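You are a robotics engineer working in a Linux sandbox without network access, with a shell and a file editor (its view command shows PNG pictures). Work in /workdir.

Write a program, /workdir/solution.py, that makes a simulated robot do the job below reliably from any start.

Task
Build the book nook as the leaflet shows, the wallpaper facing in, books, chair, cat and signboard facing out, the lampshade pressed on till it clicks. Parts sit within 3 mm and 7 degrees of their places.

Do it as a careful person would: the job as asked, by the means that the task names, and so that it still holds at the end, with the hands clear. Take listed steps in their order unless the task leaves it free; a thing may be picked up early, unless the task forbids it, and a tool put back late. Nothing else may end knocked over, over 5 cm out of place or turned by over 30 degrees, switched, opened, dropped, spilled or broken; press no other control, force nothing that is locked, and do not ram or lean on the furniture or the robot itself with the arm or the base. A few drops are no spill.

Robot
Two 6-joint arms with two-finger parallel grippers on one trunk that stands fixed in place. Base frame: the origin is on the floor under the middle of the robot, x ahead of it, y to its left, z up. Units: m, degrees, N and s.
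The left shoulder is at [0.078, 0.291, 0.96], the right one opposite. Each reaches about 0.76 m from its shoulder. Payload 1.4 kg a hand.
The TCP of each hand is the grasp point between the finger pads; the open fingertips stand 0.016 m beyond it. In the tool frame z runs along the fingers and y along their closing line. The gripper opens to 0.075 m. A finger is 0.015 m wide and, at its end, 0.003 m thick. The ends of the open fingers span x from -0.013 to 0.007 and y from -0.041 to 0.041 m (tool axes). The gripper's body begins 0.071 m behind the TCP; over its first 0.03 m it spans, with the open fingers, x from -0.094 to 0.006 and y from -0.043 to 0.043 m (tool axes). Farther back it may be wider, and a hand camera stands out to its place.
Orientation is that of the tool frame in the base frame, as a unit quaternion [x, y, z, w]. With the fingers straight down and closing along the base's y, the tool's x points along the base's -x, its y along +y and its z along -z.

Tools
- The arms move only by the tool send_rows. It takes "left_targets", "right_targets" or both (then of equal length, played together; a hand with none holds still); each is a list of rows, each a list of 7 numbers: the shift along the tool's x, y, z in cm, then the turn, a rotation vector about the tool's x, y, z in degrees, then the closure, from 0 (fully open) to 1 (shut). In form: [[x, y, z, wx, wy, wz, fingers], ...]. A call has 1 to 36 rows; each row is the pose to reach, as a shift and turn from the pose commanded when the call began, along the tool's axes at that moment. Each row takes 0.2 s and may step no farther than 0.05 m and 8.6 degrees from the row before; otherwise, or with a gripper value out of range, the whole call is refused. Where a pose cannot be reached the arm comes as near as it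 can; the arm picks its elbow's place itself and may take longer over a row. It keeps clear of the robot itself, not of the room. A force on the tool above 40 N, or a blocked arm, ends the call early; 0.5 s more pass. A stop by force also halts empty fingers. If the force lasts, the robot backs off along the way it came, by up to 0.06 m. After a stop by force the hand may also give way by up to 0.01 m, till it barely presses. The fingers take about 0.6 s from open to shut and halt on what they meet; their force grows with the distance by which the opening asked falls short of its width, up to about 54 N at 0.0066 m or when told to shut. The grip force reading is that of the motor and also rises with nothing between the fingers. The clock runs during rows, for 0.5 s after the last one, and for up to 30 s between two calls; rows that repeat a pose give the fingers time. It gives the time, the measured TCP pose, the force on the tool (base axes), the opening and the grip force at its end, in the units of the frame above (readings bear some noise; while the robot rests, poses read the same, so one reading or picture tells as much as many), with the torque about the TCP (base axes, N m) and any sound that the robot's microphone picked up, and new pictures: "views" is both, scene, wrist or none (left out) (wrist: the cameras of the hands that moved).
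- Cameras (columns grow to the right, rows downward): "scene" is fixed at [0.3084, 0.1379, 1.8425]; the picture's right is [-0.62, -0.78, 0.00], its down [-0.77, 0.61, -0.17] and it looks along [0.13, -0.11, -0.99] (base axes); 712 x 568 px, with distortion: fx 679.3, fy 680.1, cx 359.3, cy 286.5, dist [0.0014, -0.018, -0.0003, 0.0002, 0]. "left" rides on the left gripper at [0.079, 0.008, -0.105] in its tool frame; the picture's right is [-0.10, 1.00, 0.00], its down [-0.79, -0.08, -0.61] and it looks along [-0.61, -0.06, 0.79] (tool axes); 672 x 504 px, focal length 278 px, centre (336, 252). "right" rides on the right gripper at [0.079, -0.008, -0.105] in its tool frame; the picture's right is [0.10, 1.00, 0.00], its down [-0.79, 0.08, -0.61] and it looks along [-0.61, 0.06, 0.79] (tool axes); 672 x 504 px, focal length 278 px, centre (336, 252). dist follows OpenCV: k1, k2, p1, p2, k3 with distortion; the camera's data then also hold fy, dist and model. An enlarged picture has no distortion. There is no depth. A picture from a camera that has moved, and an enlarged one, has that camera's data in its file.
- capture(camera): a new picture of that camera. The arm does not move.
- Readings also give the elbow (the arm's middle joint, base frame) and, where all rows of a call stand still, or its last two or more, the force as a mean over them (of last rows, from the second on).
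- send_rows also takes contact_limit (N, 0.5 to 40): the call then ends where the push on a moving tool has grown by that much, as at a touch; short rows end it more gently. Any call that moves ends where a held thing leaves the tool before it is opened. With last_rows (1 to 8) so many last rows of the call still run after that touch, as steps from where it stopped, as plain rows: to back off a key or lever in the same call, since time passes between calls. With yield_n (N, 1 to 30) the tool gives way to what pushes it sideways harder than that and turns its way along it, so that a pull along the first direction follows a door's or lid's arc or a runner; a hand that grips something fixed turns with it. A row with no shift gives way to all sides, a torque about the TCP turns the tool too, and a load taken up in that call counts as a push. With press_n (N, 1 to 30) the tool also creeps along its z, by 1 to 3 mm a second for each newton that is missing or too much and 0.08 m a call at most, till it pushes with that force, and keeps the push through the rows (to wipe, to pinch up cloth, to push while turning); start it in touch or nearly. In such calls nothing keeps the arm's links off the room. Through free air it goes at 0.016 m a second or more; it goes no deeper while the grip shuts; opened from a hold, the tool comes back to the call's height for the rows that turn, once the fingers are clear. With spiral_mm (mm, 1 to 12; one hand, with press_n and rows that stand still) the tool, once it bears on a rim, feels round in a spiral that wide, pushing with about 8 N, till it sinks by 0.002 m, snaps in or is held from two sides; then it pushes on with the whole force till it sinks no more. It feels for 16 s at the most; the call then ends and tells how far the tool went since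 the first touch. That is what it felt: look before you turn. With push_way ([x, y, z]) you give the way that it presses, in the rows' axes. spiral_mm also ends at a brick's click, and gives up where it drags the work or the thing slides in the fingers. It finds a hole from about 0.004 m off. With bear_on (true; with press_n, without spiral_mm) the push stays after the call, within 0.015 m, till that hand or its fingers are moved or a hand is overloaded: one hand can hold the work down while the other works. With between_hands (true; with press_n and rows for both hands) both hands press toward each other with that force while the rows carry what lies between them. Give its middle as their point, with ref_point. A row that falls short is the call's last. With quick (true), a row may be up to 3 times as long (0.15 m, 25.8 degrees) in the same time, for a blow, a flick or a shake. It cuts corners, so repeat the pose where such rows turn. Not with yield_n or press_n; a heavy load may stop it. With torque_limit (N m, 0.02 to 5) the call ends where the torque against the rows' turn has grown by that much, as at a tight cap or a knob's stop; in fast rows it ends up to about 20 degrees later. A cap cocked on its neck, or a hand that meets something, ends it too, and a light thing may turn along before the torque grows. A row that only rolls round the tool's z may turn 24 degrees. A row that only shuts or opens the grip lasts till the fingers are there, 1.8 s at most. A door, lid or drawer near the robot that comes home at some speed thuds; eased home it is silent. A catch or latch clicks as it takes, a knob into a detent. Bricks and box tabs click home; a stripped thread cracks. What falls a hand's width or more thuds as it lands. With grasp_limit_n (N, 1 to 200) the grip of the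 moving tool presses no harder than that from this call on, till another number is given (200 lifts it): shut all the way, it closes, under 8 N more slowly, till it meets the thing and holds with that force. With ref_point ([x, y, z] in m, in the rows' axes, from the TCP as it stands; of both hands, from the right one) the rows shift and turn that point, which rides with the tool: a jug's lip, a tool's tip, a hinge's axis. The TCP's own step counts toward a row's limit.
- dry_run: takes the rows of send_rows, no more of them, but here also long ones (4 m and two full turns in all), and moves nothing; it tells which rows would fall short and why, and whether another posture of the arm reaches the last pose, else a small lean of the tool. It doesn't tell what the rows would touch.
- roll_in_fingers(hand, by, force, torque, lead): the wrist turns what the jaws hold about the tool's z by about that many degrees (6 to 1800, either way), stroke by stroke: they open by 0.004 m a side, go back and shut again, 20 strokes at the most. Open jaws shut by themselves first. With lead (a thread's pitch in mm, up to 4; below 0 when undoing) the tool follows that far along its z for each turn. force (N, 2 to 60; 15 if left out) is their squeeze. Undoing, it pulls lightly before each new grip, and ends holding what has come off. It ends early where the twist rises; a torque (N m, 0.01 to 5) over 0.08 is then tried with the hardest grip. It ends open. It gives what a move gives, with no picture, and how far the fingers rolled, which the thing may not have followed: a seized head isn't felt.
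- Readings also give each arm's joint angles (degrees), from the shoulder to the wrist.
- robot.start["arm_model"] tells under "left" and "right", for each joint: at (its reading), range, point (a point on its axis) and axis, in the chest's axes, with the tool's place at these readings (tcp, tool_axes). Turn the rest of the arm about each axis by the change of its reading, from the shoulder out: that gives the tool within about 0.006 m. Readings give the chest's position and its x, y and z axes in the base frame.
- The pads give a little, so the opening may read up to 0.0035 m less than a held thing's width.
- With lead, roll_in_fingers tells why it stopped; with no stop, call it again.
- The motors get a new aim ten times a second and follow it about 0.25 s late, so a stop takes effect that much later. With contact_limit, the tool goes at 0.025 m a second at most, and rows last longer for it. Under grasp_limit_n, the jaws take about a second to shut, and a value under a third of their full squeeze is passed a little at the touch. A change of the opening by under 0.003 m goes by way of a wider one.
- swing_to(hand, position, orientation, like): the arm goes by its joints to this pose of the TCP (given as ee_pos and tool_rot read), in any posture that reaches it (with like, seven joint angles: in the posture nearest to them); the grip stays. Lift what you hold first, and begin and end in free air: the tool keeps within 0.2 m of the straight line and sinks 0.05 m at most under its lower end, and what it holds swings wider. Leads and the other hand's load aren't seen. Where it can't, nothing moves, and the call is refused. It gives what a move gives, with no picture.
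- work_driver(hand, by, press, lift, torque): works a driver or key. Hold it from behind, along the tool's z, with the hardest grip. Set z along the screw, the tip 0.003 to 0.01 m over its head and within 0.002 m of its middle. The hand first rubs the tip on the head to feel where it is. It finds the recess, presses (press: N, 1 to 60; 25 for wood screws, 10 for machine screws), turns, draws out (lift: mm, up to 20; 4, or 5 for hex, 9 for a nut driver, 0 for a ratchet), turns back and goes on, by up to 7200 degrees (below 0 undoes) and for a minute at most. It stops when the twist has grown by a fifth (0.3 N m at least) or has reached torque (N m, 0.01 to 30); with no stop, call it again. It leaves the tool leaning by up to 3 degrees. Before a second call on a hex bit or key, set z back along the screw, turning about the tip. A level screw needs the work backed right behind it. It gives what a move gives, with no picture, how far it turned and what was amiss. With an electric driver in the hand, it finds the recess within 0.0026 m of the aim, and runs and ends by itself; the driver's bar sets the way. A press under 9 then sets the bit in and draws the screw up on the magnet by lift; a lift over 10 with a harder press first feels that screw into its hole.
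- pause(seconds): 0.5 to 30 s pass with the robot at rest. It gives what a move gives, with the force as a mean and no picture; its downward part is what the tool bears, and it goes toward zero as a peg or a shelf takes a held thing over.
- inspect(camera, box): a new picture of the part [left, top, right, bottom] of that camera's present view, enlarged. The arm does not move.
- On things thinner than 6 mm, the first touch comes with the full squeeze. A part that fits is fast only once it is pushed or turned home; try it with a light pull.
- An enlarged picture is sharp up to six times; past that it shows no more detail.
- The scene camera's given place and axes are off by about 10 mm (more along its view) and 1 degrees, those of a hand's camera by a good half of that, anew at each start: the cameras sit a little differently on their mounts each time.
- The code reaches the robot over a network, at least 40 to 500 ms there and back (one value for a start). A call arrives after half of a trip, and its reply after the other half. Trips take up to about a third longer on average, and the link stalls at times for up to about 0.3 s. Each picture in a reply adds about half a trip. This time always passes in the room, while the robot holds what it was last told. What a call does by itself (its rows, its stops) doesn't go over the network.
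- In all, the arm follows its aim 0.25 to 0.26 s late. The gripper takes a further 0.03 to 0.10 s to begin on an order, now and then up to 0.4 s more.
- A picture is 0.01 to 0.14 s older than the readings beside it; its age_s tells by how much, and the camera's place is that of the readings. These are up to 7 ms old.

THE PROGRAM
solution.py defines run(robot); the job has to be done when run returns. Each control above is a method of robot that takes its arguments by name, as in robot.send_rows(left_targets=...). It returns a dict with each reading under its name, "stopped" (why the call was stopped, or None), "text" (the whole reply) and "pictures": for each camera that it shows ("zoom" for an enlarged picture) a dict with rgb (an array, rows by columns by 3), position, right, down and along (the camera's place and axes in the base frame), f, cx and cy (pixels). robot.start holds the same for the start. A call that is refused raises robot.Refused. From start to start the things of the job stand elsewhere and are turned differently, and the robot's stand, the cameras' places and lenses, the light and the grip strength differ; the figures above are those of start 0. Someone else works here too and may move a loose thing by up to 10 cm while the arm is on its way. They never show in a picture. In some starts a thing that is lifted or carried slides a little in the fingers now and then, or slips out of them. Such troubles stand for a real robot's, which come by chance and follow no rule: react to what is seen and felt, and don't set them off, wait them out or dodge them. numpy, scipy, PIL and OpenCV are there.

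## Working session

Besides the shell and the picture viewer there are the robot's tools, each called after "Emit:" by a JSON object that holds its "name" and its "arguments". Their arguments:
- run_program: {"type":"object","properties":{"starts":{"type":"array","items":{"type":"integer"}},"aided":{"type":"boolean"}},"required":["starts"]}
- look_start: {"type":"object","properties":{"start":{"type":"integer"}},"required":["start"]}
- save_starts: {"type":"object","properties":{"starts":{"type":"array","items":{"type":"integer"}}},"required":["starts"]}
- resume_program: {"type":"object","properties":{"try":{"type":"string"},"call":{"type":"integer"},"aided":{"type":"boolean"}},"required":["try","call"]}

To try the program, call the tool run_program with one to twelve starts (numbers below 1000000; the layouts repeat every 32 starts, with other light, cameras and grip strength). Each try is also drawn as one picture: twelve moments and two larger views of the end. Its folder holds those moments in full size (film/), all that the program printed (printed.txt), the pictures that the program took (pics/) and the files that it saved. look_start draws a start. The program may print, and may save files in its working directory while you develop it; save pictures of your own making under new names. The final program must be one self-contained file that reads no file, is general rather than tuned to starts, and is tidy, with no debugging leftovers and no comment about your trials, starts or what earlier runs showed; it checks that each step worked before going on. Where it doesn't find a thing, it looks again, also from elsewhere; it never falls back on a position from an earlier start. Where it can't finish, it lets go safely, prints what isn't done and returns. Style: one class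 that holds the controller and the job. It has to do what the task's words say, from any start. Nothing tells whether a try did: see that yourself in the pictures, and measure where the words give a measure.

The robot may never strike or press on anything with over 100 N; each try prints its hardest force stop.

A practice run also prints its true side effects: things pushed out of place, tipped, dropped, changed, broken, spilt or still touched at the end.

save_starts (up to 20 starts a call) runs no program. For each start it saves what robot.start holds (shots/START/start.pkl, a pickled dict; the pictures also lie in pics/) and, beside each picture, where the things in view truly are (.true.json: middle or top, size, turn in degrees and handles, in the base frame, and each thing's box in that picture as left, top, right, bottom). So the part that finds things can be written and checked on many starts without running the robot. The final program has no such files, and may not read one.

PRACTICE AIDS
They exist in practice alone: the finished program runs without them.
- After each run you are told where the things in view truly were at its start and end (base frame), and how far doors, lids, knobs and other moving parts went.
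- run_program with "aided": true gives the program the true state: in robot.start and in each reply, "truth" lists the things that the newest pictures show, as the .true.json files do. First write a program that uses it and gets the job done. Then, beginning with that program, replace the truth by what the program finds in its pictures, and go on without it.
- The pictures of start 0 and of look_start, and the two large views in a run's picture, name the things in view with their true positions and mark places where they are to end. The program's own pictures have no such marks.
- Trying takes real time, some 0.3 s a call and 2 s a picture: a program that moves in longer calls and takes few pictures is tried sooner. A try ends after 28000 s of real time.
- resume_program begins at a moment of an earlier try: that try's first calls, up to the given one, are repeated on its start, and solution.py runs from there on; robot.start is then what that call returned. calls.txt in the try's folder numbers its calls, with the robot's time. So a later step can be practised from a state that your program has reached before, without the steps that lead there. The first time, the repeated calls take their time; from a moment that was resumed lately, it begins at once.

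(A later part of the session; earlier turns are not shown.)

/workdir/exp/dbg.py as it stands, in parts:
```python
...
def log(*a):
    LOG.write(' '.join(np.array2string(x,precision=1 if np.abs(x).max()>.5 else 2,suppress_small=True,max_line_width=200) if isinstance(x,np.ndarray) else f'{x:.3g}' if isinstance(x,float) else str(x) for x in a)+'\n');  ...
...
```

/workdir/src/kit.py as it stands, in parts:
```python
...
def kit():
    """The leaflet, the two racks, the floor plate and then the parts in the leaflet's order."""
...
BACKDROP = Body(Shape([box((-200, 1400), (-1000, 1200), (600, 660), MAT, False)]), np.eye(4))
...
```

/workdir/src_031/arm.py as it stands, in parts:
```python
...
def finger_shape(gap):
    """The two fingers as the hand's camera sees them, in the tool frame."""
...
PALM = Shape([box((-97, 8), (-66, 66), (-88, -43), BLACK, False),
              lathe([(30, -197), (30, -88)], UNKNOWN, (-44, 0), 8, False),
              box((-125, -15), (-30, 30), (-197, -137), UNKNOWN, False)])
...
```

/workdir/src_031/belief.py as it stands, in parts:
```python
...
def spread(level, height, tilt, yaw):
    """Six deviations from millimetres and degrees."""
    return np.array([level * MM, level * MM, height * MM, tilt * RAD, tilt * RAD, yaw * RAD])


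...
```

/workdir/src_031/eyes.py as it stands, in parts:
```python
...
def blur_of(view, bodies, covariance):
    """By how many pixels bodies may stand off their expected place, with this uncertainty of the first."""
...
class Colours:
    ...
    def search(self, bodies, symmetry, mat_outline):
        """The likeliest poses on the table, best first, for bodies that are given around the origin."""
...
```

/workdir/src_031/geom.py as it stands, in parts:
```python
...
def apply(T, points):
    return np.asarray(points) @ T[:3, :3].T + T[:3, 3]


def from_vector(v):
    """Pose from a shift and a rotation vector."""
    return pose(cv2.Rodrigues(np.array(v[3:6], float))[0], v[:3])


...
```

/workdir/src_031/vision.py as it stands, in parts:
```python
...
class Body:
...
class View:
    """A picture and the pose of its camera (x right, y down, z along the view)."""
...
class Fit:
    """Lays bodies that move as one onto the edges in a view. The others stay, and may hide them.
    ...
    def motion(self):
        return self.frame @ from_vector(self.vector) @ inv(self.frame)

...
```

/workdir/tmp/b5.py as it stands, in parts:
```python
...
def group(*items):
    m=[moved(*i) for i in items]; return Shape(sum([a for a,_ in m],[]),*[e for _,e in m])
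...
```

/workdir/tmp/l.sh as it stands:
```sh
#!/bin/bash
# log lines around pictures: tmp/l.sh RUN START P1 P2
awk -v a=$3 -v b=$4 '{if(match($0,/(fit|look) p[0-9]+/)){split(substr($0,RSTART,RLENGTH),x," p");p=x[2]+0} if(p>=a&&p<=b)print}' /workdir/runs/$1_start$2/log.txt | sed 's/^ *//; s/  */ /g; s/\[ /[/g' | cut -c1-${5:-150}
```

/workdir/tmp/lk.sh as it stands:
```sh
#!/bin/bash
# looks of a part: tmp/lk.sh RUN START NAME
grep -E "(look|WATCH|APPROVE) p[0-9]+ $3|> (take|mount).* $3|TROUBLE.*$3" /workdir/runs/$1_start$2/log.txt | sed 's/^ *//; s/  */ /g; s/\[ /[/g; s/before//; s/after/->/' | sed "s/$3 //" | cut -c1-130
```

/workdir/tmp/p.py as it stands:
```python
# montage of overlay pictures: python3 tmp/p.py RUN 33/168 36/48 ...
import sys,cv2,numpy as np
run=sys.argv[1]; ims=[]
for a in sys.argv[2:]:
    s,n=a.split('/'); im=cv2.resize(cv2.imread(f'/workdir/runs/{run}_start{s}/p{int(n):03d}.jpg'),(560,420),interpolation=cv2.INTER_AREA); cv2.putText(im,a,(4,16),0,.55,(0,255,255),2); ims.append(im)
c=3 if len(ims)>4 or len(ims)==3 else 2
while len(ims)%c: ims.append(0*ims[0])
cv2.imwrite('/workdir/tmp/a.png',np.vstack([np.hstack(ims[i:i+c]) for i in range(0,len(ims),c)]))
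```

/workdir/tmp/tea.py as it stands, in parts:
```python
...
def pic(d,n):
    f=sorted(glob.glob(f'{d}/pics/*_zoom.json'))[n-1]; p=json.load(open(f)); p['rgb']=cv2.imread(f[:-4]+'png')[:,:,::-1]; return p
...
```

```bash
cd /workdir; tmp/lk.sh 031 69 "front.beam" | head -50; grep -n "TROUBLE" -B8 runs/031_start69/log.txt | head -12 | cut -c1-160; grep -n "TROUBLE" -B6 runs/031_start66/log.txt | head -18 | cut -c1-160;  grep -n "TROUBLE the floor" -B6 runs/031_start74/log.txt | cut -c1-160
```

```text
> take left lean 7.5 head 180 skew 0 [354.2 -21. 739.9 81.4] t153 c66 cpu19
> take left lean 7.5 head 180 skew 0 [397.4 490.4 740.1 -149.7] t1209 c665 cpu77
> mount gap 22.6 in hand [1.2 -0.7 -20.5 12.4 -1.4 179. ] t1222 c672 cpu78
look p251  [1. 1.9 24.3 0.9 3.4 0. ] -> [2.4 2.5 23.3 1. 3.5 0.2] 
look p252  [-1.8 0.1 18.4 -1. -3.5 -0.1] -> [-1.4 1.2 17.6 -0.9 -3.8 -0.1] 
look p253  [-3. -0.5 18. -0.8 -3.2 -0.2] -> [-2.7 0.5 17.6 -0.8 -3.1 -0.3] 
look p254  [5.1 1.8 8.4 0.6 -1.8 0. ] -> [-0.2 0.9 10.8 0.7 -2.4 0.3] 
look p255  [5.5 -0. 18.4 -0.6 4.4 -0. ] -> [10.7 4. 17.8 -0.4 3.7 0.2] 
look p256  [7.4 0.8 18.2 -0.5 4.4 0.2] -> [10.2 3.5 17.2 -0.4 4.4 0.2] 
look p257  [7.2 0.8 17.6 -0.7 4.7 0.2] -> [9.4 2.5 16.8 -0.7 4.7 0.2] 
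look p258  [7.4 1.2 8.2 0.5 -2.3 0.1] -> [7.9 3.8 7.6 0.7 -2.3 0.1] 
WATCH p258  [7.8 4.5 24.5 0.9 -2.4 0.3] -> [7.8 4.5 24.5 0.9 -2.4 0.3]
look p259  [3.7 -0. 18.1 -0.5 4.5 0.2] -> [5.2 1.1 17.8 -0.5 4.4 0.2] 
look p260  [6.8 0.8 8.5 0.4 -2.1 -0. ] -> [5.5 2.8 8. 0.4 -2.6 -0.1] 
look p261  [2.7 2.1 17.8 -0.7 4.4 -0.2] -> [4.9 3.2 17.5 -0.6 4.2 -0.2] 
look p262  [4.1 1.5 17.9 -0.7 4.7 -0.1] -> [4.9 2.7 16.9 -0.8 4.6 0. ] 
look p263  [5.8 3.1 8.6 0.5 -1.7 -0.5] -> [4.9 4.5 7.8 0.5 -2.6 -0.4] 
look p264  [4. -1. 18.2 -0.8 4.7 -0.2] -> [7.3 0.5 17.7 -0.5 4.3 -0.2] 
look p265  [4.7 -1.2 17.1 -0.6 4.4 0. ] -> [5.8 0.1 17.1 -0.4 4.3 0.1] 
look p266  [3.3 -1.8 18.1 -0.7 4.7 0.1] -> [5.1 -0.7 17.4 -0.6 4.7 0.1] 
look p267  [7.2 -1.5 8.4 0.3 -2.2 -0.5] -> [5.8 1.3 7.8 0.4 -2.9 -0.4] 
WATCH p267  [5. 1.1 24.4 0.3 -2.9 -0.5] -> [5. 1.1 24.4 0.3 -2.9 -0.5]
look p268  [4. 0.6 19. -0.6 4.2 -0. ] -> [8. 1.8 18.4 -0.2 4.1 -0.1] 
look p269  [4.2 -0.1 17.7 -0.9 4.7 0.1] -> [5.2 1.2 17.5 -0.8 4.4 -0. ] 
look p270  [3.4 -1.2 17.5 -0.6 4.4 0.1] -> [5.2 0.1 17.3 -0.4 4.3 0.1] 
look p271  [6.9 0.2 8.7 0.3 -2. -0.2] -> [6.4 2.8 7.8 0.4 -3.2 -0.2] 
look p272  [4.2 2. 18.2 -0.6 4.8 0.1] -> [9. 3.7 17.6 -0.4 4.3 0.3] 
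look p273  [2.5 2.1 18.2 -0.8 4.7 -0. ] -> [5.3 2.8 17.4 -0.7 4.5 -0.1] 
look p274  [8.7 2.4 8.5 0. -2.5 -0.2] -> [7.3 5. 7.7 0.2 -3.3 -0.1] 
look p275  [4.2 -3.9 17.5 -0.8 4.7 -0.2] -> [8.5 -2.2 16.8 -0.5 4.2 -0.2] 
look p276  [4.5 -2.7 18.1 -0.7 4.6 0.1] -> [6.3 -1.4 17.7 -0.7 4.2 -0.2] 
look p277  [4.1 -2.9 18.8 -0.7 4.5 -0.2] -> [5.6 -1.4 18.1 -0.7 4.1 -0.1] 
look p278  [8.1 -2.1 8.7 0.4 -2.4 -0.2] -> [7.6 -0.6 8.8 0.7 -3.1 -0.1] 
!! TROUBLE the does not go into its seat t1472 c776 p278
> mount gap 22.6 in hand [2.1 -0.4 -19.9 2.3 -1.8 179.5] t1483 c780 cpu104
look p280  [-0.1 2.5 23.2 1.5 3.1 0.1] -> [3.5 3.9 22.9 1.7 2.9 0.4] 
look p281  [3.5 1.2 17.9 -0.7 4.7 -0.1] -> [6.5 3.6 17.6 -0.3 4.3 -0.1] 
look p282  [4.3 0.3 18.5 -0.5 4.4 0.1] -> [6.5 2. 17.7 -0.3 4.1 -0.1] 
look p283  [4.7 0.4 18.8 -0.7 4.5 -0. ] -> [6. 2.1 18.3 -0.5 4.1 -0. ] 
look p284  [8.2 1.1 8.5 0.3 -2.3 0. ] -> [9.9 3.3 7.8 0.7 -2.6 0.1] 
look p285  [3.6 -0.1 17.9 -0.6 4.8 -0. ] -> [6.3 1.5 17.5 -0.4 4.1 -0.1] 
look p286  [3.8 0.7 18.5 -0.5 4.3 0.1] -> [5.2 1.6 17.7 -0.3 4. -0. ] 
look p287  [3.3 -0.2 18.8 -0.7 4.7 -0. ] -> [4.3 1. 18.8 -0.6 4.5 -0. ] 
look p288  [6.8 1. 8.3 0.3 -2.3 -0.3] -> [4.9 3.2 7.7 0.8 -2.9 -0.4] 
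WATCH p288  [5. 3.1 24.3 0.7 -2.9 -0.4] -> [5. 3.1 24.3 0.7 -2.9 -0.4]
look p289  [3.4 0.6 19.1 -0.6 4.3 0.1] -> [8.5 1.2 19.3 -0.4 3.7 0.4] 
look p290  [5.1 0.1 18.3 -0.5 4.5 0.1] -> [5.7 0.8 19.1 -0.4 4. 0. ] 
look p291  [8.3 0. 8.4 0.3 -2.4 -0.1] -> [8.2 1.2 6.8 1. -2.7 0.2] 
look p292  [2.1 0.8 17.8 -0.6 4.6 -0.1] -> [5.4 2.8 18.5 -0.3 4.1 -0.3] 
look p293  [4.3 2.3 17.4 -0.1 4. -0. ] -> [5.8 4.2 17.3 0.1 3.7 -0. ] 
155-      fit p53 l floor 0.87 n408 d [-0.   0.  -0.3 -0.8  0.3 -0. ] sd [2.  2.  1.  1.5 1.5 2. ] 0.1s
156-      fit p54 l floor 0.84 n414 d [ 0.08 -0.08 -0.06 -0.3   0.17  0.03] sd [2.  2.  1.  1.5 1.5 2. ] 0.1s
157-      fit p55 l floor 0.86 n413 d [-0.1  0.  -0.2 -0.5  0.2 -0. ] sd [2.  2.  1.  1.5 1.5 2. ] 0.1s
158-  > let_go t252 c115 cpu22
159-      fit p56 l floor 0.90 n452 d [-0.5  0.9  0.9  0.  -0.2  0.1] sd [2.5 2.5 1.2 0.2 0.2 2. ] 0.1s
160-> take right red shelf lean 22.5 head 180 skew 0 [ 363.4 -196.3  740.1  151.1] t255 c118 cpu22
161-      fit p57 r red shelf 0.02 n170 d [-2.4 -1.1  1.3 -0.2  0.2 -0.1] sd [1.8 2.2 1.1 0.3 0.2 0.4] 0.0s
162-      fit p57 r red shelf 0.02 n165 d [-8.6  0.4  1.  -0.1  0.1 -1.5] sd [5.3 5.5 1.1 0.3 0.2 4. ] 0.0s
163:!! TROUBLE the red shelf is not where it was t270 c121 p57
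--
637-      fit p179 r floor 0.90 n379 d [-0.8 -0.4  1.4  0.1  0.1  0.1] sd [1.2 1.  1.1 0.1 0.2 0.2] 0.1s
638-      fit p179 r table leg 0.92 n51 d [ 0.03 -0.19  0.03  0.02 -0.01 -0.01] sd [0.17 0.16 0.28 0.27 0.27 0.1 ] 0.0s
146-> set_down [400. 280. 740.  90.] 5 t193 c85 cpu20
147-      fit p47 l back beam 0.40 n210 d [-0.06  0.07  0.04 -0.18  0.23  0.  ] sd [0.2 0.2 0.3 0.9 0.4 0.2] 0.0s
148-      fit p47 l back beam 0.42 n209 d [-0.1  0.1  0.2  0.1  0.6 -0. ] sd [2.5 2.5 2.5 6.1 6.  3. ] 0.0s
149-  > let_go t202 c89 cpu20
150-      fit p48 l back beam 0.28 n209 d [ 0.2  0.8 -0.6  0.1 -0.   0.1] sd [2.5 2.8 1.  0.3 0.2 2. ] 0.0s
151-      fit p48 l back beam 0.27 n210 d [ 0.2  0.7 -0.6  0.1 -0.   0.1] sd [5.6 5.7 1.  0.3 0.2 4.5] 0.1s
152:!! TROUBLE the back beam is not where it was t205 c92 p48
--
370-      fit p114 r floor 0.63 n485 d [ 1.   1.9  1.6  0.1  0.2 -0.1] sd [20.  20.   1.3  0.2  0.2  6. ] 0.2s
371-      fit p114 r armchair 0.84 n192 d [-0.06  0.44 -0.09 -0.17  0.08  0.04] sd [0.2 0.5 0.2 0.3 0.3 0.3] 0.0s
372-    look p114 armchair before [-1.1  1.3 20.6 -2.4  0.1 -0.3] after [-3.3  0.1 19.9 -2.7  0.1  0. ] 
373-      fit p115 r floor 0.60 n459 d [-1.8  0.2  1.4  0.1  0.2  0. ] sd [1.  1.  1.2 0.2 0.2 0.2] 0.1s
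374-      fit p115 r floor 0.61 n465 d [-1.8  0.2  1.4  0.   0.2 -0. ] sd [4.1 4.1 1.2 0.2 0.2 2. ] 0.1s
375-      fit p115 r floor 0.60 n458 d [-1.8  0.2  1.4  0.1  0.2 -0. ] sd [20.  20.   1.2  0.2  0.2  6. ] 0.2s
376:!! TROUBLE the floor is not where it was t530 c274 p115
--
464-      fit p166 l pot plant 0.32 n98 d [-0.2  4.   0.2 -0.   0.   0. ] sd [3.2 9.3 2.4 0.2 0.2 0.2] 0.0s
465-    recognise pot plant 0.631 [ 524.3 -204.6  740.     0. ]
1188-      fit p247 r teapot 0.37 n100 d [-0.5  0.5  0.8  0.7  0.4  0.1] sd [0.4 0.3 0.4 1.1 1.  0.5] 0.0s
1189-      fit p247 r teapot 0.34 n80 d [-2.9  2.9 -0.9 -0.2  0.6 -1.6] sd [2.5 2.5 2.5 6.1 6.1 3. ] 0.0s
1190-    look p247 teapot before [ 2.8  1.6  9.1  0.9  1.7 -0.2] after [ 2.2  2.   9.   0.9  1.7 -0.2] UNSEEN
1191-      fit p248 r floor 0.60 n489 d [-1.6 -1.2  0.3 -0.   0.2 -0. ] sd [1.4 1.2 1.2 0.2 0.2 0.3] 0.1s
1192-      fit p248 r floor 0.60 n484 d [-1.5 -1.2  0.3 -0.   0.2 -0.1] sd [4.2 4.2 1.2 0.2 0.2 2. ] 0.1s
1193-      fit p248 r floor 0.61 n476 d [-1.5 -1.2  0.3  0.   0.2 -0.1] sd [20.  20.   1.2  0.2  0.2  6. ] 0.2s
1194:!! TROUBLE the floor is not where it was t1099 c670 p248
```

```bash
cd /workdir; python3 tmp/p.py 031 69/57 66/48 66/115 74/248 69/254 69/255 69/258 69/263 69/271; tmp/lk.sh 031 69 "front.beam" | tail -14; tmp/l.sh 031 69 253 259
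```

```text
look p298  [4.1 0.9 18.2 -0.2 4.5 -0.1] -> [6.4 1.9 18.1 0.1 4.2 -0.2] 
look p299  [7.7 0.3 8.6 0.8 -2.3 0.1] -> [6.7 1.7 8.7 -1. -2.7 -0.2] 
WATCH p299  [7.1 1.9 23.2 -0.9 -2.8 -0.2] -> [7.1 1.9 23.2 -0.9 -2.8 -0.2]
look p300  [-5.4 -2.9 16. -1.3 -2.8 -0. ] -> [-2.7 -1.7 14.9 -0.8 -3.2 0. ] 
look p301  [-5. -1.2 16.6 -1.1 -2.9 0.2] -> [-3.3 -0.2 15.7 -0.8 -3.1 0.1] 
look p302  [5.3 1.6 8.6 0.7 -1.8 0.4] -> [5.7 3.3 8. 1.2 -2.5 0.3] 
look p303  [4.4 4.2 17.6 -0.3 4. 0.3] -> [7.2 5.6 16.7 0.2 3.4 0.2] 
look p304  [6.3 6. 17.3 0.2 3.7 0.1] -> [7.8 7. 16.8 0.5 3.3 0.2] 
look p305  [9. 8.2 16.4 0.9 3.1 0.1] -> [10.1 9.4 15.8 1.1 3. 0.1] 
look p306  [11.2 6.9 8.2 1.2 -2.9 -0.3] -> [10.2 8.9 8.2 1.3 -3.2 0. ] 
look p307  [-3.2 -3. 17.6 -0.5 -3.4 0.3] -> [-1. -2.5 16.8 -0.5 -3.4 0.2] 
look p308  [-3.6 -3.1 17.4 -0.6 -3.3 0.2] -> [-2.7 -2.4 16.5 -0.5 -3.2 0.3] 
look p309  [4.4 -1.4 3.2 0.4 -1.1 0.1] -> [2.8 -0.4 2.4 -1.2 -2. 0.7] 
APPROVE p310 True [0.6 0. -0.2 0.4 -1. -0. ]
fit p253 l window wall 0.65 n81 d [0.5 0.7 0.7 0.1 -0.1 -0. ] sd [1.3 1.2 1.2 0.2 0.2 0.2] 0.0s
fit p253 l window wall 0.69 n83 d [0.4 0.7 0.6 0.2 -0. 0.1] sd [1.4 1.3 1.2 2.5 0.3 0.5] 0.0s
fit p253 l picture wall 0.95 n128 d [0. -0.6 -0. -0.3 0. 0.3] sd [1.2 1.2 0.9 0.2 0.2 0.2] 0.0s
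fit p253 l clock wall 0.68 n107 d [-0.08 -0.04 0.09 -0.01 0. 0.02] sd [0.4 0.2 0.7 0.1 0.1 0.1] 0.0s
fit p253 l clock wall 0.66 n108 d [-0.05 0.01 -0.01 -0.07 -0.03 0.01] sd [0.6 0.5 0.7 2.5 0.2 0.5] 0.0s
fit p253 l floor 0.73 n463 d [-0.2 0.23 0.38 0.05 0.05 -0.21] sd [0.2 0.3 0.6 0.1 0.1 0.1] 0.1s
fit p253 l floor 0.74 n455 d [-0.22 0.23 0.28 0.03 0.03 -0.41] sd [4. 4. 0.6 0.1 0.1 2. ] 0.1s
fit p253 l floor 0.71 n465 d [-0.24 0.27 0.22 0.03 0.03 -0.42] sd [20. 20. 0.6 0.1 0.1 6. ] 0.2s
fit p253 l picture wall 0.94 n128 d [-0.15 -0.07 -0.12 -0.12 0.01 0.13] sd [0.18 0.16 0.29 0.07 0.08 0.08] 0.0s
fit p253 l clock wall 0.67 n106 d [-0.01 -0.02 -0.1 0. -0.01 0.01] sd [0.21 0.18 0.29 0.09 0.09 0.09] 0.0s
fit p253 l clock wall 0.63 n107 d [0.02 -0.09 -0.04 0.01 -0.03 0.15] sd [0.5 0.5 0.4 2.5 0.2 0.5] 0.0s
fit p253 l front beam 0.77 n185 d [-0.04 0.02 0.01 0.03 0.06 -0.02] sd [0.2 0.2 0.2 0.7 0.3 0.1] 0.0s
fit p253 l front beam 0.77 n184 d [-0.2 0. -0.6 0.1 0.8 -0.1] sd [2.5 2.5 2.5 6. 6. 3. ] 0.1s
look p253 front beam before [-3. -0.5 18. -0.8 -3.2 -0.2] after [-2.7 0.5 17.6 -0.8 -3.1 -0.3] 
fit p254 l window wall 0.68 n90 d [2.3 0.5 1.2 0.2 -0.2 -0.2] sd [1.7 1.5 1.4 0.2 0.2 0.3] 0.0s
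fit p254 l window wall 0.67 n91 d [2.3 0.6 1.1 0.2 -0.1 -0.3] sd [1.8 1.6 1.4 2.5 0.3 0.6] 0.0s
fit p254 l picture wall 0.91 n129 d [-2.2 -4.4 -3.5 0.1 0.4 -0.3] sd [1.5 1.6 1.1 0.2 0.2 0.3] 0.0s
fit p254 l clock wall 0.49 n96 d [-1.3 -0.9 3.6 -0.2 0.4 0. ] sd [0.5 0.4 0.8 0.1 0.1 0.1] 0.0s
fit p254 l clock wall 0.62 n83 d [-1.6 -0.6 0.4 -2.8 -0.1 0.2] sd [0.7 0.6 0.8 2.5 0.2 0.5] 0.0s
fit p254 l floor 0.29 n447 d [-0.28 0.39 -0.2 0.09 0.24 0. ] sd [0.3 0.4 0.7 0.1 0.1 0.1] 0.1s
fit p254 l floor 0.56 n448 d [-0.2 4.3 1.6 0.2 0.1 0.3] sd [4. 4. 0.7 0.1 0.1 2. ] 0.1s
fit p254 l floor 0.55 n458 d [-0.5 4.2 1.8 0.2 0.1 0.3] sd [20. 20. 0.7 0.1 0.1 6. ] 0.2s
fit p254 l picture wall 0.86 n120 d [0.5 -0.3 -0.8 -0.1 0.1 -0.2] sd [0.25 0.27 0.4 0.1 0.11 0.11] 0.0s
fit p254 l clock wall 0.57 n104 d [0.4 -0.2 2. -0.2 0.3 -0.1] sd [0.23 0.24 0.33 0.1 0.1 0.1 ] 0.0s
fit p254 l clock wall 0.73 n99 d [0.2 -1. -0.1 -2.6 0.1 0. ] sd [0.6 0.6 0.4 2.5 0.2 0.5] 0.0s
fit p254 l front beam 0.80 n183 d [-0.1 -0.1 -0.2 0.2 0.5 0.1] sd [0.2 0.2 0.2 0.7 0.3 0.1] 0.0s
look p254 front beam before [5.1 1.8 8.4 0.6 -1.8 0. ] after [-0.2 0.9 10.8 0.7 -2.4 0.3] 
fit p255 l window wall 0.78 n66 d [-1.3 -2.7 -2. -0.4 0.3 -0.1] sd [1.4 1.3 1.2 0.2 0.2 0.2] 0.0s
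fit p255 l window wall 0.78 n66 d [-1.1 -3.1 -2. -0.9 0.3 -0.1] sd [1.5 1.4 1.2 2.5 0.3 0.5] 0.0s
fit p255 l picture wall 0.95 n113 d [-1.1 2. 2.8 -0.1 -0.2 -0.2] sd [0.4 0.4 0.6 0.1 0.1 0.2] 0.0s
fit p255 l clock wall 0.82 n73 d [-0.4 -0.5 -1.2 0.8 -0.1 0.2] sd [0.38 0.38 0.45 0.26 0.19 0.33] 0.0s
fit p255 l floor 0.63 n499 d [-0.1 -0.2 0.5 0. -0.1 -0. ] sd [0.23 0.19 0.32 0.09 0.1 0.09] 0.1s
fit p255 l floor 0.64 n496 d [-0. -0.4 0.7 -0. -0.1 -0.1] sd [4. 4. 0.3 0.1 0.1 2. ] 0.1s
fit p255 l floor 0.62 n499 d [-0.1 -0.4 0.7 0. -0.1 -0.1] sd [20. 20. 0.3 0.1 0.1 6. ] 0.2s
fit p255 l picture wall 0.96 n112 d [-0.16 0.2 0.16 -0.05 -0.11 -0.07] sd [0.19 0.19 0.28 0.08 0.09 0.07] 0.0s
fit p255 l clock wall 0.60 n98 d [-0.1 0.02 -0.19 0.24 -0.05 -0.02] sd [0.31 0.26 0.32 0.19 0.18 0.29] 0.0s
fit p255 l clock wall 0.64 n97 d [-0.2 2. 0.3 1.7 -0. -0.3] sd [0.6 0.6 0.4 2.5 0.3 0.6] 0.0s
fit p255 l front beam 0.81 n182 d [-0.19 -0.04 -0.12 0.1 0.33 0.07] sd [0.2 0.2 0.2 0.7 0.3 0.1] 0.0s
look p255 front beam before [5.5 -0. 18.4 -0.6 4.4 -0. ] after [10.7 4. 17.8 -0.4 3.7 0.2] 
fit p256 l window wall 0.84 n61 d [0.2 -1.5 -0.7 -0.2 0. -0.1] sd [1.3 1.1 1.1 0.2 0.2 0.2] 0.0s
fit p256 l picture wall 0.97 n112 d [-0.9 1.3 1.9 -0.1 -0.1 -0.1] sd [0.4 0.4 0.6 0.1 0.1 0.1] 0.0s
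fit p256 l clock wall 0.86 n74 d [-0.2 -0.2 -0.8 0.2 -0. -0.1] sd [0.35 0.33 0.43 0.2 0.19 0.29] 0.0s
fit p256 l floor 0.66 n493 d [0.17 -0.16 0.31 0.01 -0.16 -0.01] sd [0.22 0.19 0.29 0.08 0.09 0.08] 0.1s
fit p256 l floor 0.66 n492 d [0.07 -0.18 0.33 0.01 -0.14 -0.05] sd [4. 4. 0.3 0.1 0.1 2. ] 0.1s
fit p256 l floor 0.66 n488 d [0.06 -0.18 0.31 0.02 -0.14 -0.04] sd [20. 20. 0.3 0.1 0.1 6. ] 0.2s
fit p256 l picture wall 0.97 n107 d [-0.14 0.16 0.11 -0.07 -0.08 -0.08] sd [0.18 0.18 0.26 0.08 0.08 0.07] 0.0s
fit p256 l clock wall 0.61 n97 d [-0.04 0.11 -0.11 0.24 -0.03 -0.03] sd [0.3 0.24 0.31 0.16 0.18 0.25] 0.0s
fit p256 l clock wall 0.66 n97 d [-0.1 1.9 0.3 1.4 0. -0.1] sd [0.6 0.6 0.4 2.5 0.3 0.6] 0.0s
fit p256 l front beam 0.81 n182 d [-0.05 -0.02 -0.02 0.03 0.05 0.04] sd [0.2 0.2 0.2 0.7 0.3 0.1] 0.0s
look p256 front beam before [7.4 0.8 18.2 -0.5 4.4 0.2] after [10.2 3.5 17.2 -0.4 4.4 0.2] 
fit p257 l window wall 0.84 n64 d [-0.7 -0.4 -0.4 -0.1 0.1 0.1] sd [1.2 1.1 1.1 0.2 0.2 0.2] 0.0s
fit p257 l picture wall 0.97 n131 d [-0.7 0.8 1.1 -0.1 -0.1 -0.1] sd [0.4 0.4 0.6 0.1 0.1 0.1] 0.0s
fit p257 l clock wall 0.61 n91 d [-0.2 -0.1 -0.5 0. -0. -0.1] sd [0.33 0.29 0.42 0.16 0.18 0.24] 0.0s
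fit p257 l clock wall 0.71 n98 d [-0.1 1.1 0.5 1.3 0. -0.3] sd [0.6 0.6 0.5 2.5 0.3 0.6] 0.0s
fit p257 l floor 0.68 n494 d [0.1 -0.02 0.07 0.02 -0.12 -0.03] sd [0.23 0.2 0.34 0.08 0.09 0.08] 0.1s
fit p257 l floor 0.69 n497 d [0.15 -0.07 0.1 0.01 -0.16 -0.07] sd [4. 4. 0.3 0.1 0.1 2. ] 0.1s
fit p257 l floor 0.69 n493 d [0.13 -0.05 0.09 0.02 -0.15 -0.06] sd [20. 20. 0.3 0.1 0.1 6. ] 0.2s
fit p257 l picture wall 0.97 n122 d [-0.08 0.11 0.05 -0.07 -0.04 -0.1 ] sd [0.19 0.18 0.27 0.08 0.08 0.07] 0.0s
fit p257 l clock wall 0.66 n97 d [-0.1 0.34 -0.15 0.47 -0.01 -0.02] sd [0.3 0.25 0.32 0.15 0.18 0.24] 0.0s
fit p257 l clock wall 0.69 n98 d [-0.1 1.1 0.3 1.3 0. -0.3] sd [0.6 0.6 0.4 2.5 0.3 0.6] 0.0s
fit p257 l front beam 0.84 n181 d [-0.02 -0.03 -0.01 0.05 0.02 0.05] sd [0.2 0.2 0.2 0.7 0.3 0.1] 0.0s
look p257 front beam before [7.2 0.8 17.6 -0.7 4.7 0.2] after [9.4 2.5 16.8 -0.7 4.7 0.2] 
fit p258 l window wall 0.70 n91 d [0.6 -0.8 -0.2 -0.1 -0. -0. ] sd [1.7 1.4 1.3 0.2 0.2 0.3] 0.0s
fit p258 l window wall 0.70 n91 d [0.5 -0.8 -0.2 -0. 0. 0. ] sd [1.7 1.5 1.3 2.5 0.3 0.6] 0.0s
fit p258 l picture wall 0.92 n89 d [-1.6 -0.7 0.1 -0.1 0. -0. ] sd [1.4 1.5 1. 0.2 0.2 0.3] 0.0s
fit p258 l clock wall 0.66 n99 d [-0.1 0.9 0.3 0.5 -0.1 0. ] sd [0.6 0.3 0.8 0.2 0.2 0.2] 0.0s
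fit p258 l clock wall 0.66 n107 d [-0.4 0.9 1.2 1.2 0.1 -0.4] sd [0.8 0.6 0.8 2.5 0.3 0.6] 0.0s
fit p258 l floor 0.71 n470 d [-0. 0.3 0.7 0.1 -0.1 -0. ] sd [0.3 0.4 0.7 0.1 0.1 0.1] 0.1s
fit p258 l floor 0.71 n477 d [-0.1 0.2 0.7 0.1 -0.1 -0.1] sd [4. 4. 0.7 0.1 0.1 2. ] 0.1s
fit p258 l floor 0.70 n479 d [-0.1 0.2 0.7 0.1 -0. -0.1] sd [20. 20. 0.7 0.1 0.1 6. ] 0.2s
fit p258 l picture wall 0.94 n88 d [-0.05 -0.02 -0.04 -0.06 -0.06 0.02] sd [0.19 0.19 0.29 0.08 0.09 0.08] 0.0s
fit p258 l clock wall 0.66 n102 d [-0.1 0.48 -0.23 0.38 -0.05 -0.01] sd [0.31 0.24 0.34 0.14 0.18 0.22] 0.0s
fit p258 l clock wall 0.67 n102 d [-0.1 1. 0.3 1.2 -0. -0.2] sd [0.6 0.6 0.4 2.5 0.3 0.5] 0.0s
fit p258 l front beam 0.81 n167 d [0.05 0.03 -0.07 -0.17 0.27 -0. ] sd [0.2 0.2 0.2 0.7 0.3 0.1] 0.0s
look p258 front beam before [7.4 1.2 8.2 0.5 -2.3 0.1] after [7.9 3.8 7.6 0.7 -2.3 0.1] 
WATCH p258 front beam before [7.8 4.5 24.5 0.9 -2.4 0.3] after [7.8 4.5 24.5 0.9 -2.4 0.3]
fit p259 l window wall 0.84 n64 d [-0.48 -0.49 -0.37 -0.09 0.06 0.01] sd [1.4 1.2 1.2 0.2 0.2 0.2] 0.0s
fit p259 l picture wall 0.92 n50 d [0.4 -0.2 -0.6 -0. 0. -0. ] sd [0.4 0.4 0.6 0.1 0.1 0.1] 0.0s
fit p259 l clock wall 0.68 n96 d [0.2 0.9 1.1 0.4 -0. 0.1] sd [0.34 0.31 0.47 0.15 0.18 0.23] 0.0s
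fit p259 l clock wall 0.69 n94 d [0.2 1.3 0.7 0.5 0. -0.3] sd [0.6 0.6 0.5 2.5 0.3 0.5] 0.0s
fit p259 l floor 0.66 n478 d [0.2 -0.4 1.1 -0. -0.1 -0.1] sd [0.27 0.22 0.4 0.09 0.11 0.1 ] 0.1s
fit p259 l floor 0.68 n474 d [0.2 -0.5 1.1 -0.1 -0.1 -0.1] sd [4. 4. 0.4 0.1 0.1 2. ] 0.1s
fit p259 l floor 0.66 n473 d [0.1 -0.5 1.2 -0. -0.1 -0.1] sd [20. 20. 0.4 0.1 0.1 6. ] 0.2s
fit p259 l picture wall 0.91 n50 d [-0.13 0.06 0.15 -0. -0.03 0.03] sd [0.2 0.18 0.31 0.08 0.09 0.08] 0.0s
fit p259 l clock wall 0.66 n96 d [0.05 0.42 0.3 0.22 0. -0.04] sd [0.3 0.23 0.34 0.13 0.18 0.22] 0.0s
fit p259 l clock wall 0.69 n91 d [0. 0.9 0.3 0.5 0. -0.2] sd [0.6 0.6 0.4 2.5 0.3 0.5] 0.0s
fit p259 l front beam 0.83 n180 d [-0.07 -0.02 -0.01 0.13 0.19 0.03] sd [0.2 0.2 0.2 0.7 0.3 0.1] 0.0s
look p259 front beam before [3.7 -0. 18.1 -0.5 4.5 0.2] after [5.2 1.1 17.8 -0.5 4.4 0.2] 
```

View /workdir/tmp/a.png

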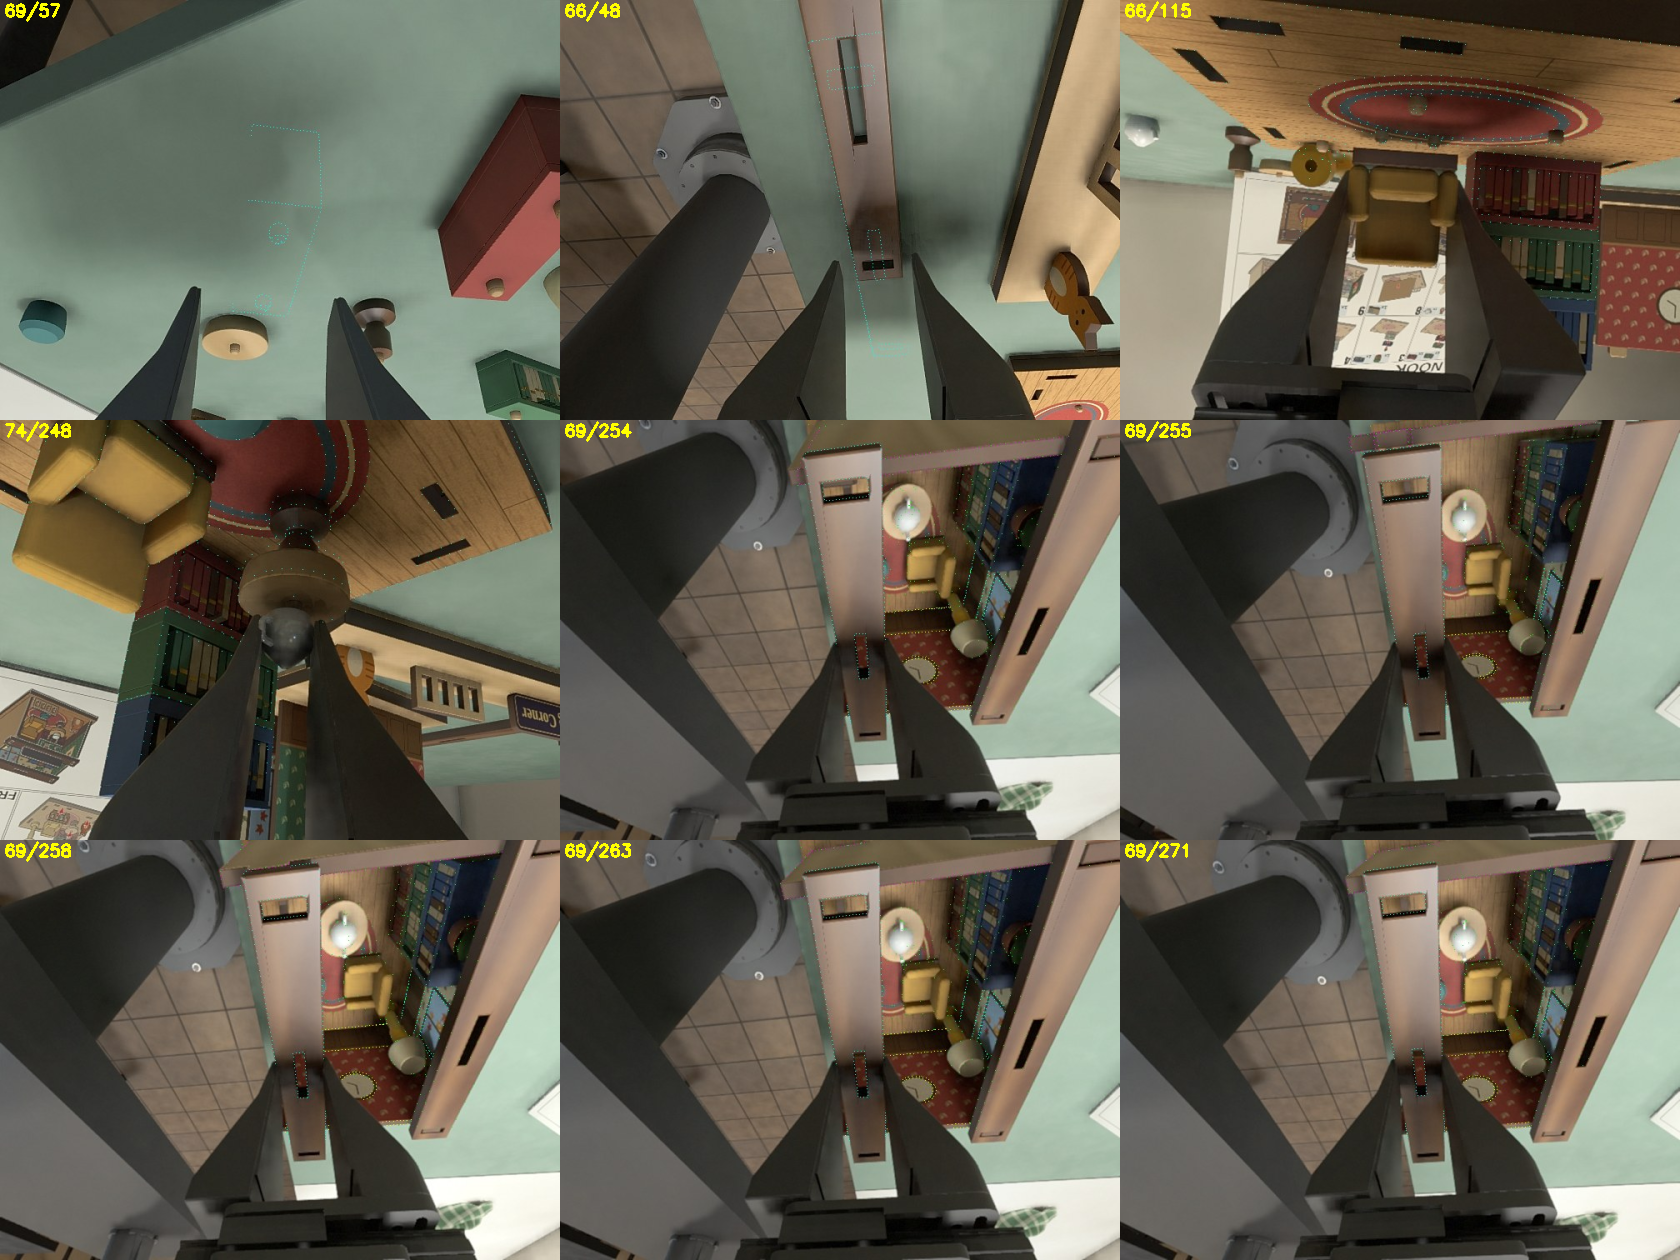

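```bash
cd /workdir; python3 - <<'E'
import cv2,numpy as np
ims=[]
for n in (252,254,258,263,300,302,306,309,310):
    im=cv2.imread(f'runs/031_start69/p{n:03d}.jpg')[0:150,240:480]; im=cv2.resize(im,None,fx=2.3,fy=2.3,interpolation=cv2.INTER_CUBIC); cv2.putText(im,str(n),(4,16),0,.55,(0,255,255),2); ims.append(im)
cv2.imwrite('tmp/a.png',np.vstack([np.hstack(ims[i:i+3]) for i in range(0,9,3)]))
E
```

```text
(no output)
```

View /workdir/tmp/a.png

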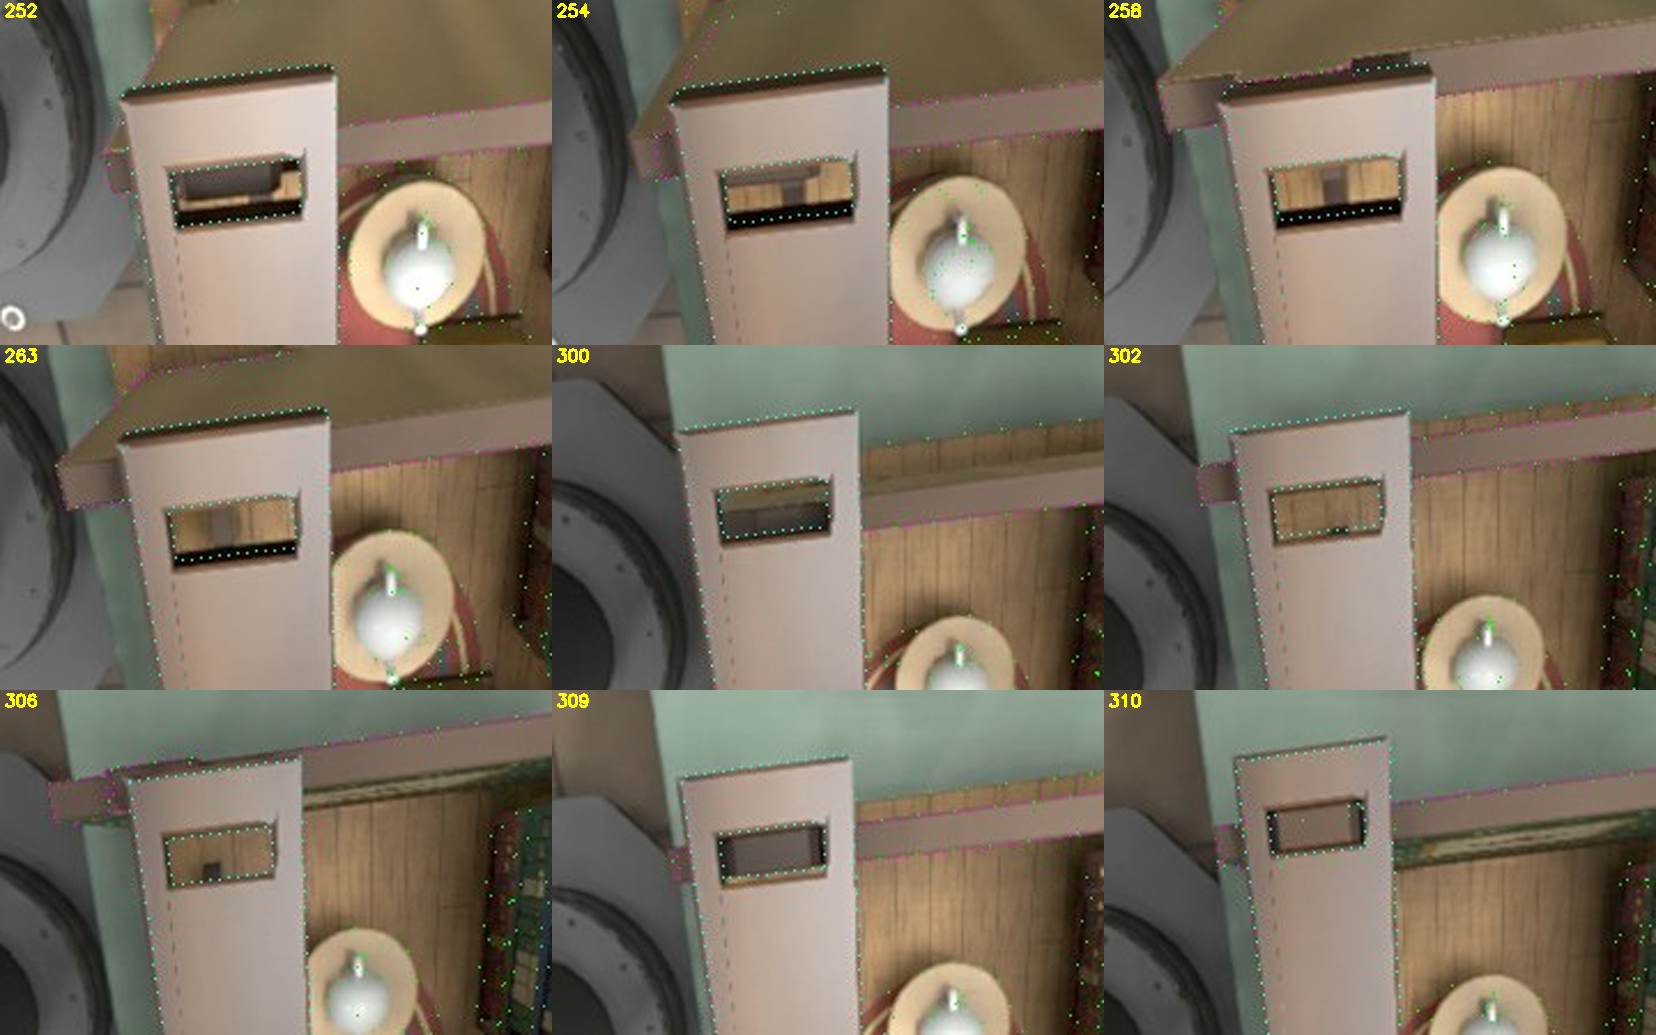

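```bash
cd /workdir; cat > tmp/q18.py <<'E'
__name__='x'; exec(open('/workdir/tmp/tea.py').read())
K={k.name:k for k in kit()}; names=list(K)[4:]; rng=np.random.default_rng(0)
for st in (65,69):
    d=f'/workdir/runs/031_start{st}'; seated={}
    for l in open(d+'/log.txt'):
        m=re.search(r'APPROVE p(\d+) (.*?) True',l)
        if m: seated[m.group(2)]=int(m.group(1))
    done=set()
    for f in rd(d+'/fits.pkl'):
        if f['name']!='floor' or f['n']<=seated['window wall'] or f['n'] in done or not f['hand'] or 256<f['n']<305: continue
        done.add(f['n']); v=View(pic(d,f['n']),f['cam'],f['balance']); T=f['pose']; on=[n for n in names if seated.get(n,999)<f['n']]
        others=[Body(K[n].shape,P) for n,P in f['others']]+[BACKDROP,Body(finger_shape(f['hand'][1]),f['hand'][0]),Body(PALM,f['hand'][0])]
        out=[]
        for skip in (lambda n:n.endswith('wall'),lambda n:False):
            T1=T@from_vector(rng.normal(size=6)*spread(1,.7,.1,.1)); b=[Body(K['floor'].shape,T1)]+[Body(K[n].shape,T1@K[n].seat) for n in on if not skip(n)]
            cov=np.diag(spread(1.2,1,.15,.2)**2); F=Fit(v,b,cov,others+[Body(K[n].shape,T1@K[n].seat) for n in on if skip(n)]).search(int(np.clip(3*blur_of(v,b,cov),6,90)))
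            e=(apply(F.motion@T1,(0,0,.12))-apply(T,(0,0,.12)))*1e3; out.append(f'{F.support:.2f} n{F.count:3d} err {np.linalg.norm(e):.1f}')
        print(st,f['n'],on[-1],'no walls',out[0],'| all',out[1],'| run %.2f'%f['support'])
E
python3 tmp/q18.py
```

```text
65 201 window wall no walls 0.86 n649 err 1.0 | all 0.87 n667 err 0.8 | run 0.90
65 202 window wall no walls 0.89 n609 err 1.3 | all 0.90 n630 err 1.1 | run 0.90
65 203 window wall no walls 0.84 n616 err 1.1 | all 0.86 n640 err 0.9 | run 0.88
65 204 window wall no walls 0.83 n692 err 1.0 | all 0.84 n731 err 0.7 | run 0.91
65 218 picture wall no walls 0.84 n672 err 0.9 | all 0.87 n720 err 0.9 | run 0.89
65 219 picture wall no walls 0.85 n651 err 1.0 | all 0.86 n707 err 0.9 | run 0.88
65 220 picture wall no walls 0.85 n651 err 1.1 | all 0.87 n705 err 0.8 | run 0.89
65 221 picture wall no walls 0.86 n655 err 0.9 | all 0.89 n706 err 0.7 | run 0.91
65 222 picture wall no walls 0.85 n652 err 0.8 | all 0.89 n699 err 0.7 | run 0.90
65 223 picture wall no walls 0.83 n694 err 0.6 | all 0.85 n755 err 0.4 | run 0.90
65 227 clock wall no walls 0.88 n151 err 0.3 | all 0.92 n310 err 0.9 | run 0.93
65 228 clock wall no walls 0.91 n108 err 0.5 | all 0.93 n278 err 0.9 | run 0.94
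65 229 clock wall no walls 0.91 n114 err 0.9 | all 0.93 n253 err 0.7 | run 0.93
65 230 clock wall no walls 0.58 n286 err 0.5 | all 0.70 n482 err 0.7 | run 0.90
65 234 back beam no walls 0.75 n441 err 0.9 | all 0.78 n486 err 0.8 | run 0.83
65 235 back beam no walls 0.74 n395 err 0.9 | all 0.78 n435 err 0.7 | run 0.82
65 236 back beam no walls 0.76 n386 err 1.0 | all 0.78 n447 err 0.5 | run 0.81
65 237 back beam no walls 0.60 n538 err 0.9 | all 0.64 n612 err 0.8 | run 0.84
65 241 front beam no walls 0.77 n563 err 0.8 | all 0.78 n611 err 0.8 | run 0.82
65 242 front beam no walls 0.73 n514 err 0.7 | all 0.77 n549 err 0.8 | run 0.81
65 243 front beam no walls 0.73 n503 err 0.7 | all 0.75 n557 err 0.7 | run 0.81
65 244 front beam no walls 0.73 n566 err 0.9 | all 0.76 n597 err 1.0 | run 0.82
69 220 window wall no walls 0.72 n687 err 0.7 | all 0.76 n713 err 0.5 | run 0.78
69 221 window wall no walls 0.75 n692 err 0.8 | all 0.78 n697 err 0.4 | run 0.81
69 222 window wall no walls 0.74 n666 err 0.6 | all 0.76 n698 err 0.5 | run 0.80
69 223 window wall no walls 0.76 n661 err 0.8 | all 0.79 n664 err 0.4 | run 0.80
69 224 window wall no walls 0.72 n684 err 0.9 | all 0.74 n728 err 0.5 | run 0.81
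69 234 picture wall no walls 0.79 n716 err 0.9 | all 0.84 n764 err 0.4 | run 0.85
69 235 picture wall no walls 0.74 n676 err 1.0 | all 0.79 n744 err 0.5 | run 0.81
69 236 picture wall no walls 0.79 n683 err 1.2 | all 0.83 n724 err 0.6 | run 0.85
69 237 picture wall no walls 0.77 n688 err 1.3 | all 0.83 n736 err 0.7 | run 0.84
69 238 picture wall no walls 0.78 n662 err 0.9 | all 0.81 n676 err 0.6 | run 0.83
69 239 picture wall no walls 0.70 n713 err 1.1 | all 0.76 n761 err 0.6 | run 0.81
69 243 clock wall no walls 0.69 n248 err 0.2 | all 0.73 n406 err 0.7 | run 0.74
69 244 clock wall no walls 0.72 n208 err 1.0 | all 0.78 n347 err 0.4 | run 0.79
69 245 clock wall no walls 0.71 n213 err 0.6 | all 0.78 n347 err 0.4 | run 0.80
69 246 clock wall no walls 0.73 n220 err 0.5 | all 0.79 n355 err 0.2 | run 0.76
69 247 clock wall no walls 0.42 n425 err 0.3 | all 0.54 n574 err 0.6 | run 0.76
69 251 back beam no walls 0.67 n491 err 0.6 | all 0.67 n477 err 0.3 | run 0.70
69 252 back beam no walls 0.69 n458 err 0.2 | all 0.72 n472 err 0.3 | run 0.76
69 253 back beam no walls 0.68 n459 err 0.3 | all 0.68 n463 err 0.5 | run 0.73
69 254 back beam no walls 0.60 n431 err 4.3 | all 0.57 n469 err 1.8 | run 0.56
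69 255 back beam no walls 0.62 n494 err 0.3 | all 0.65 n501 err 1.2 | run 0.63
69 256 back beam no walls 0.63 n507 err 0.4 | all 0.66 n495 err 0.9 | run 0.66
69 305 back beam no walls 0.64 n457 err 0.6 | all 0.70 n472 err 0.3 | run 0.70
69 306 back beam no walls 0.58 n452 err 0.4 | all 0.61 n465 err 0.6 | run 0.67
69 307 back beam no walls 0.64 n514 err 0.5 | all 0.67 n486 err 0.5 | run 0.69
69 308 back beam no walls 0.65 n531 err 0.1 | all 0.70 n486 err 0.2 | run 0.73
69 309 back beam no walls 0.55 n477 err 1.8 | all 0.52 n452 err 0.9 | run 0.62
69 310 back beam no walls 0.51 n621 err 0.3 | all 0.56 n609 err 0.5 | run 0.68
69 314 front beam no walls 0.66 n541 err 0.5 | all 0.68 n583 err 0.7 | run 0.72
69 315 front beam no walls 0.64 n533 err 0.8 | all 0.64 n558 err 0.5 | run 0.71
69 316 front beam no walls 0.63 n524 err 0.5 | all 0.67 n529 err 0.6 | run 0.75
69 317 front beam no walls 0.66 n552 err 0.8 | all 0.66 n589 err 0.9 | run 0.71
```

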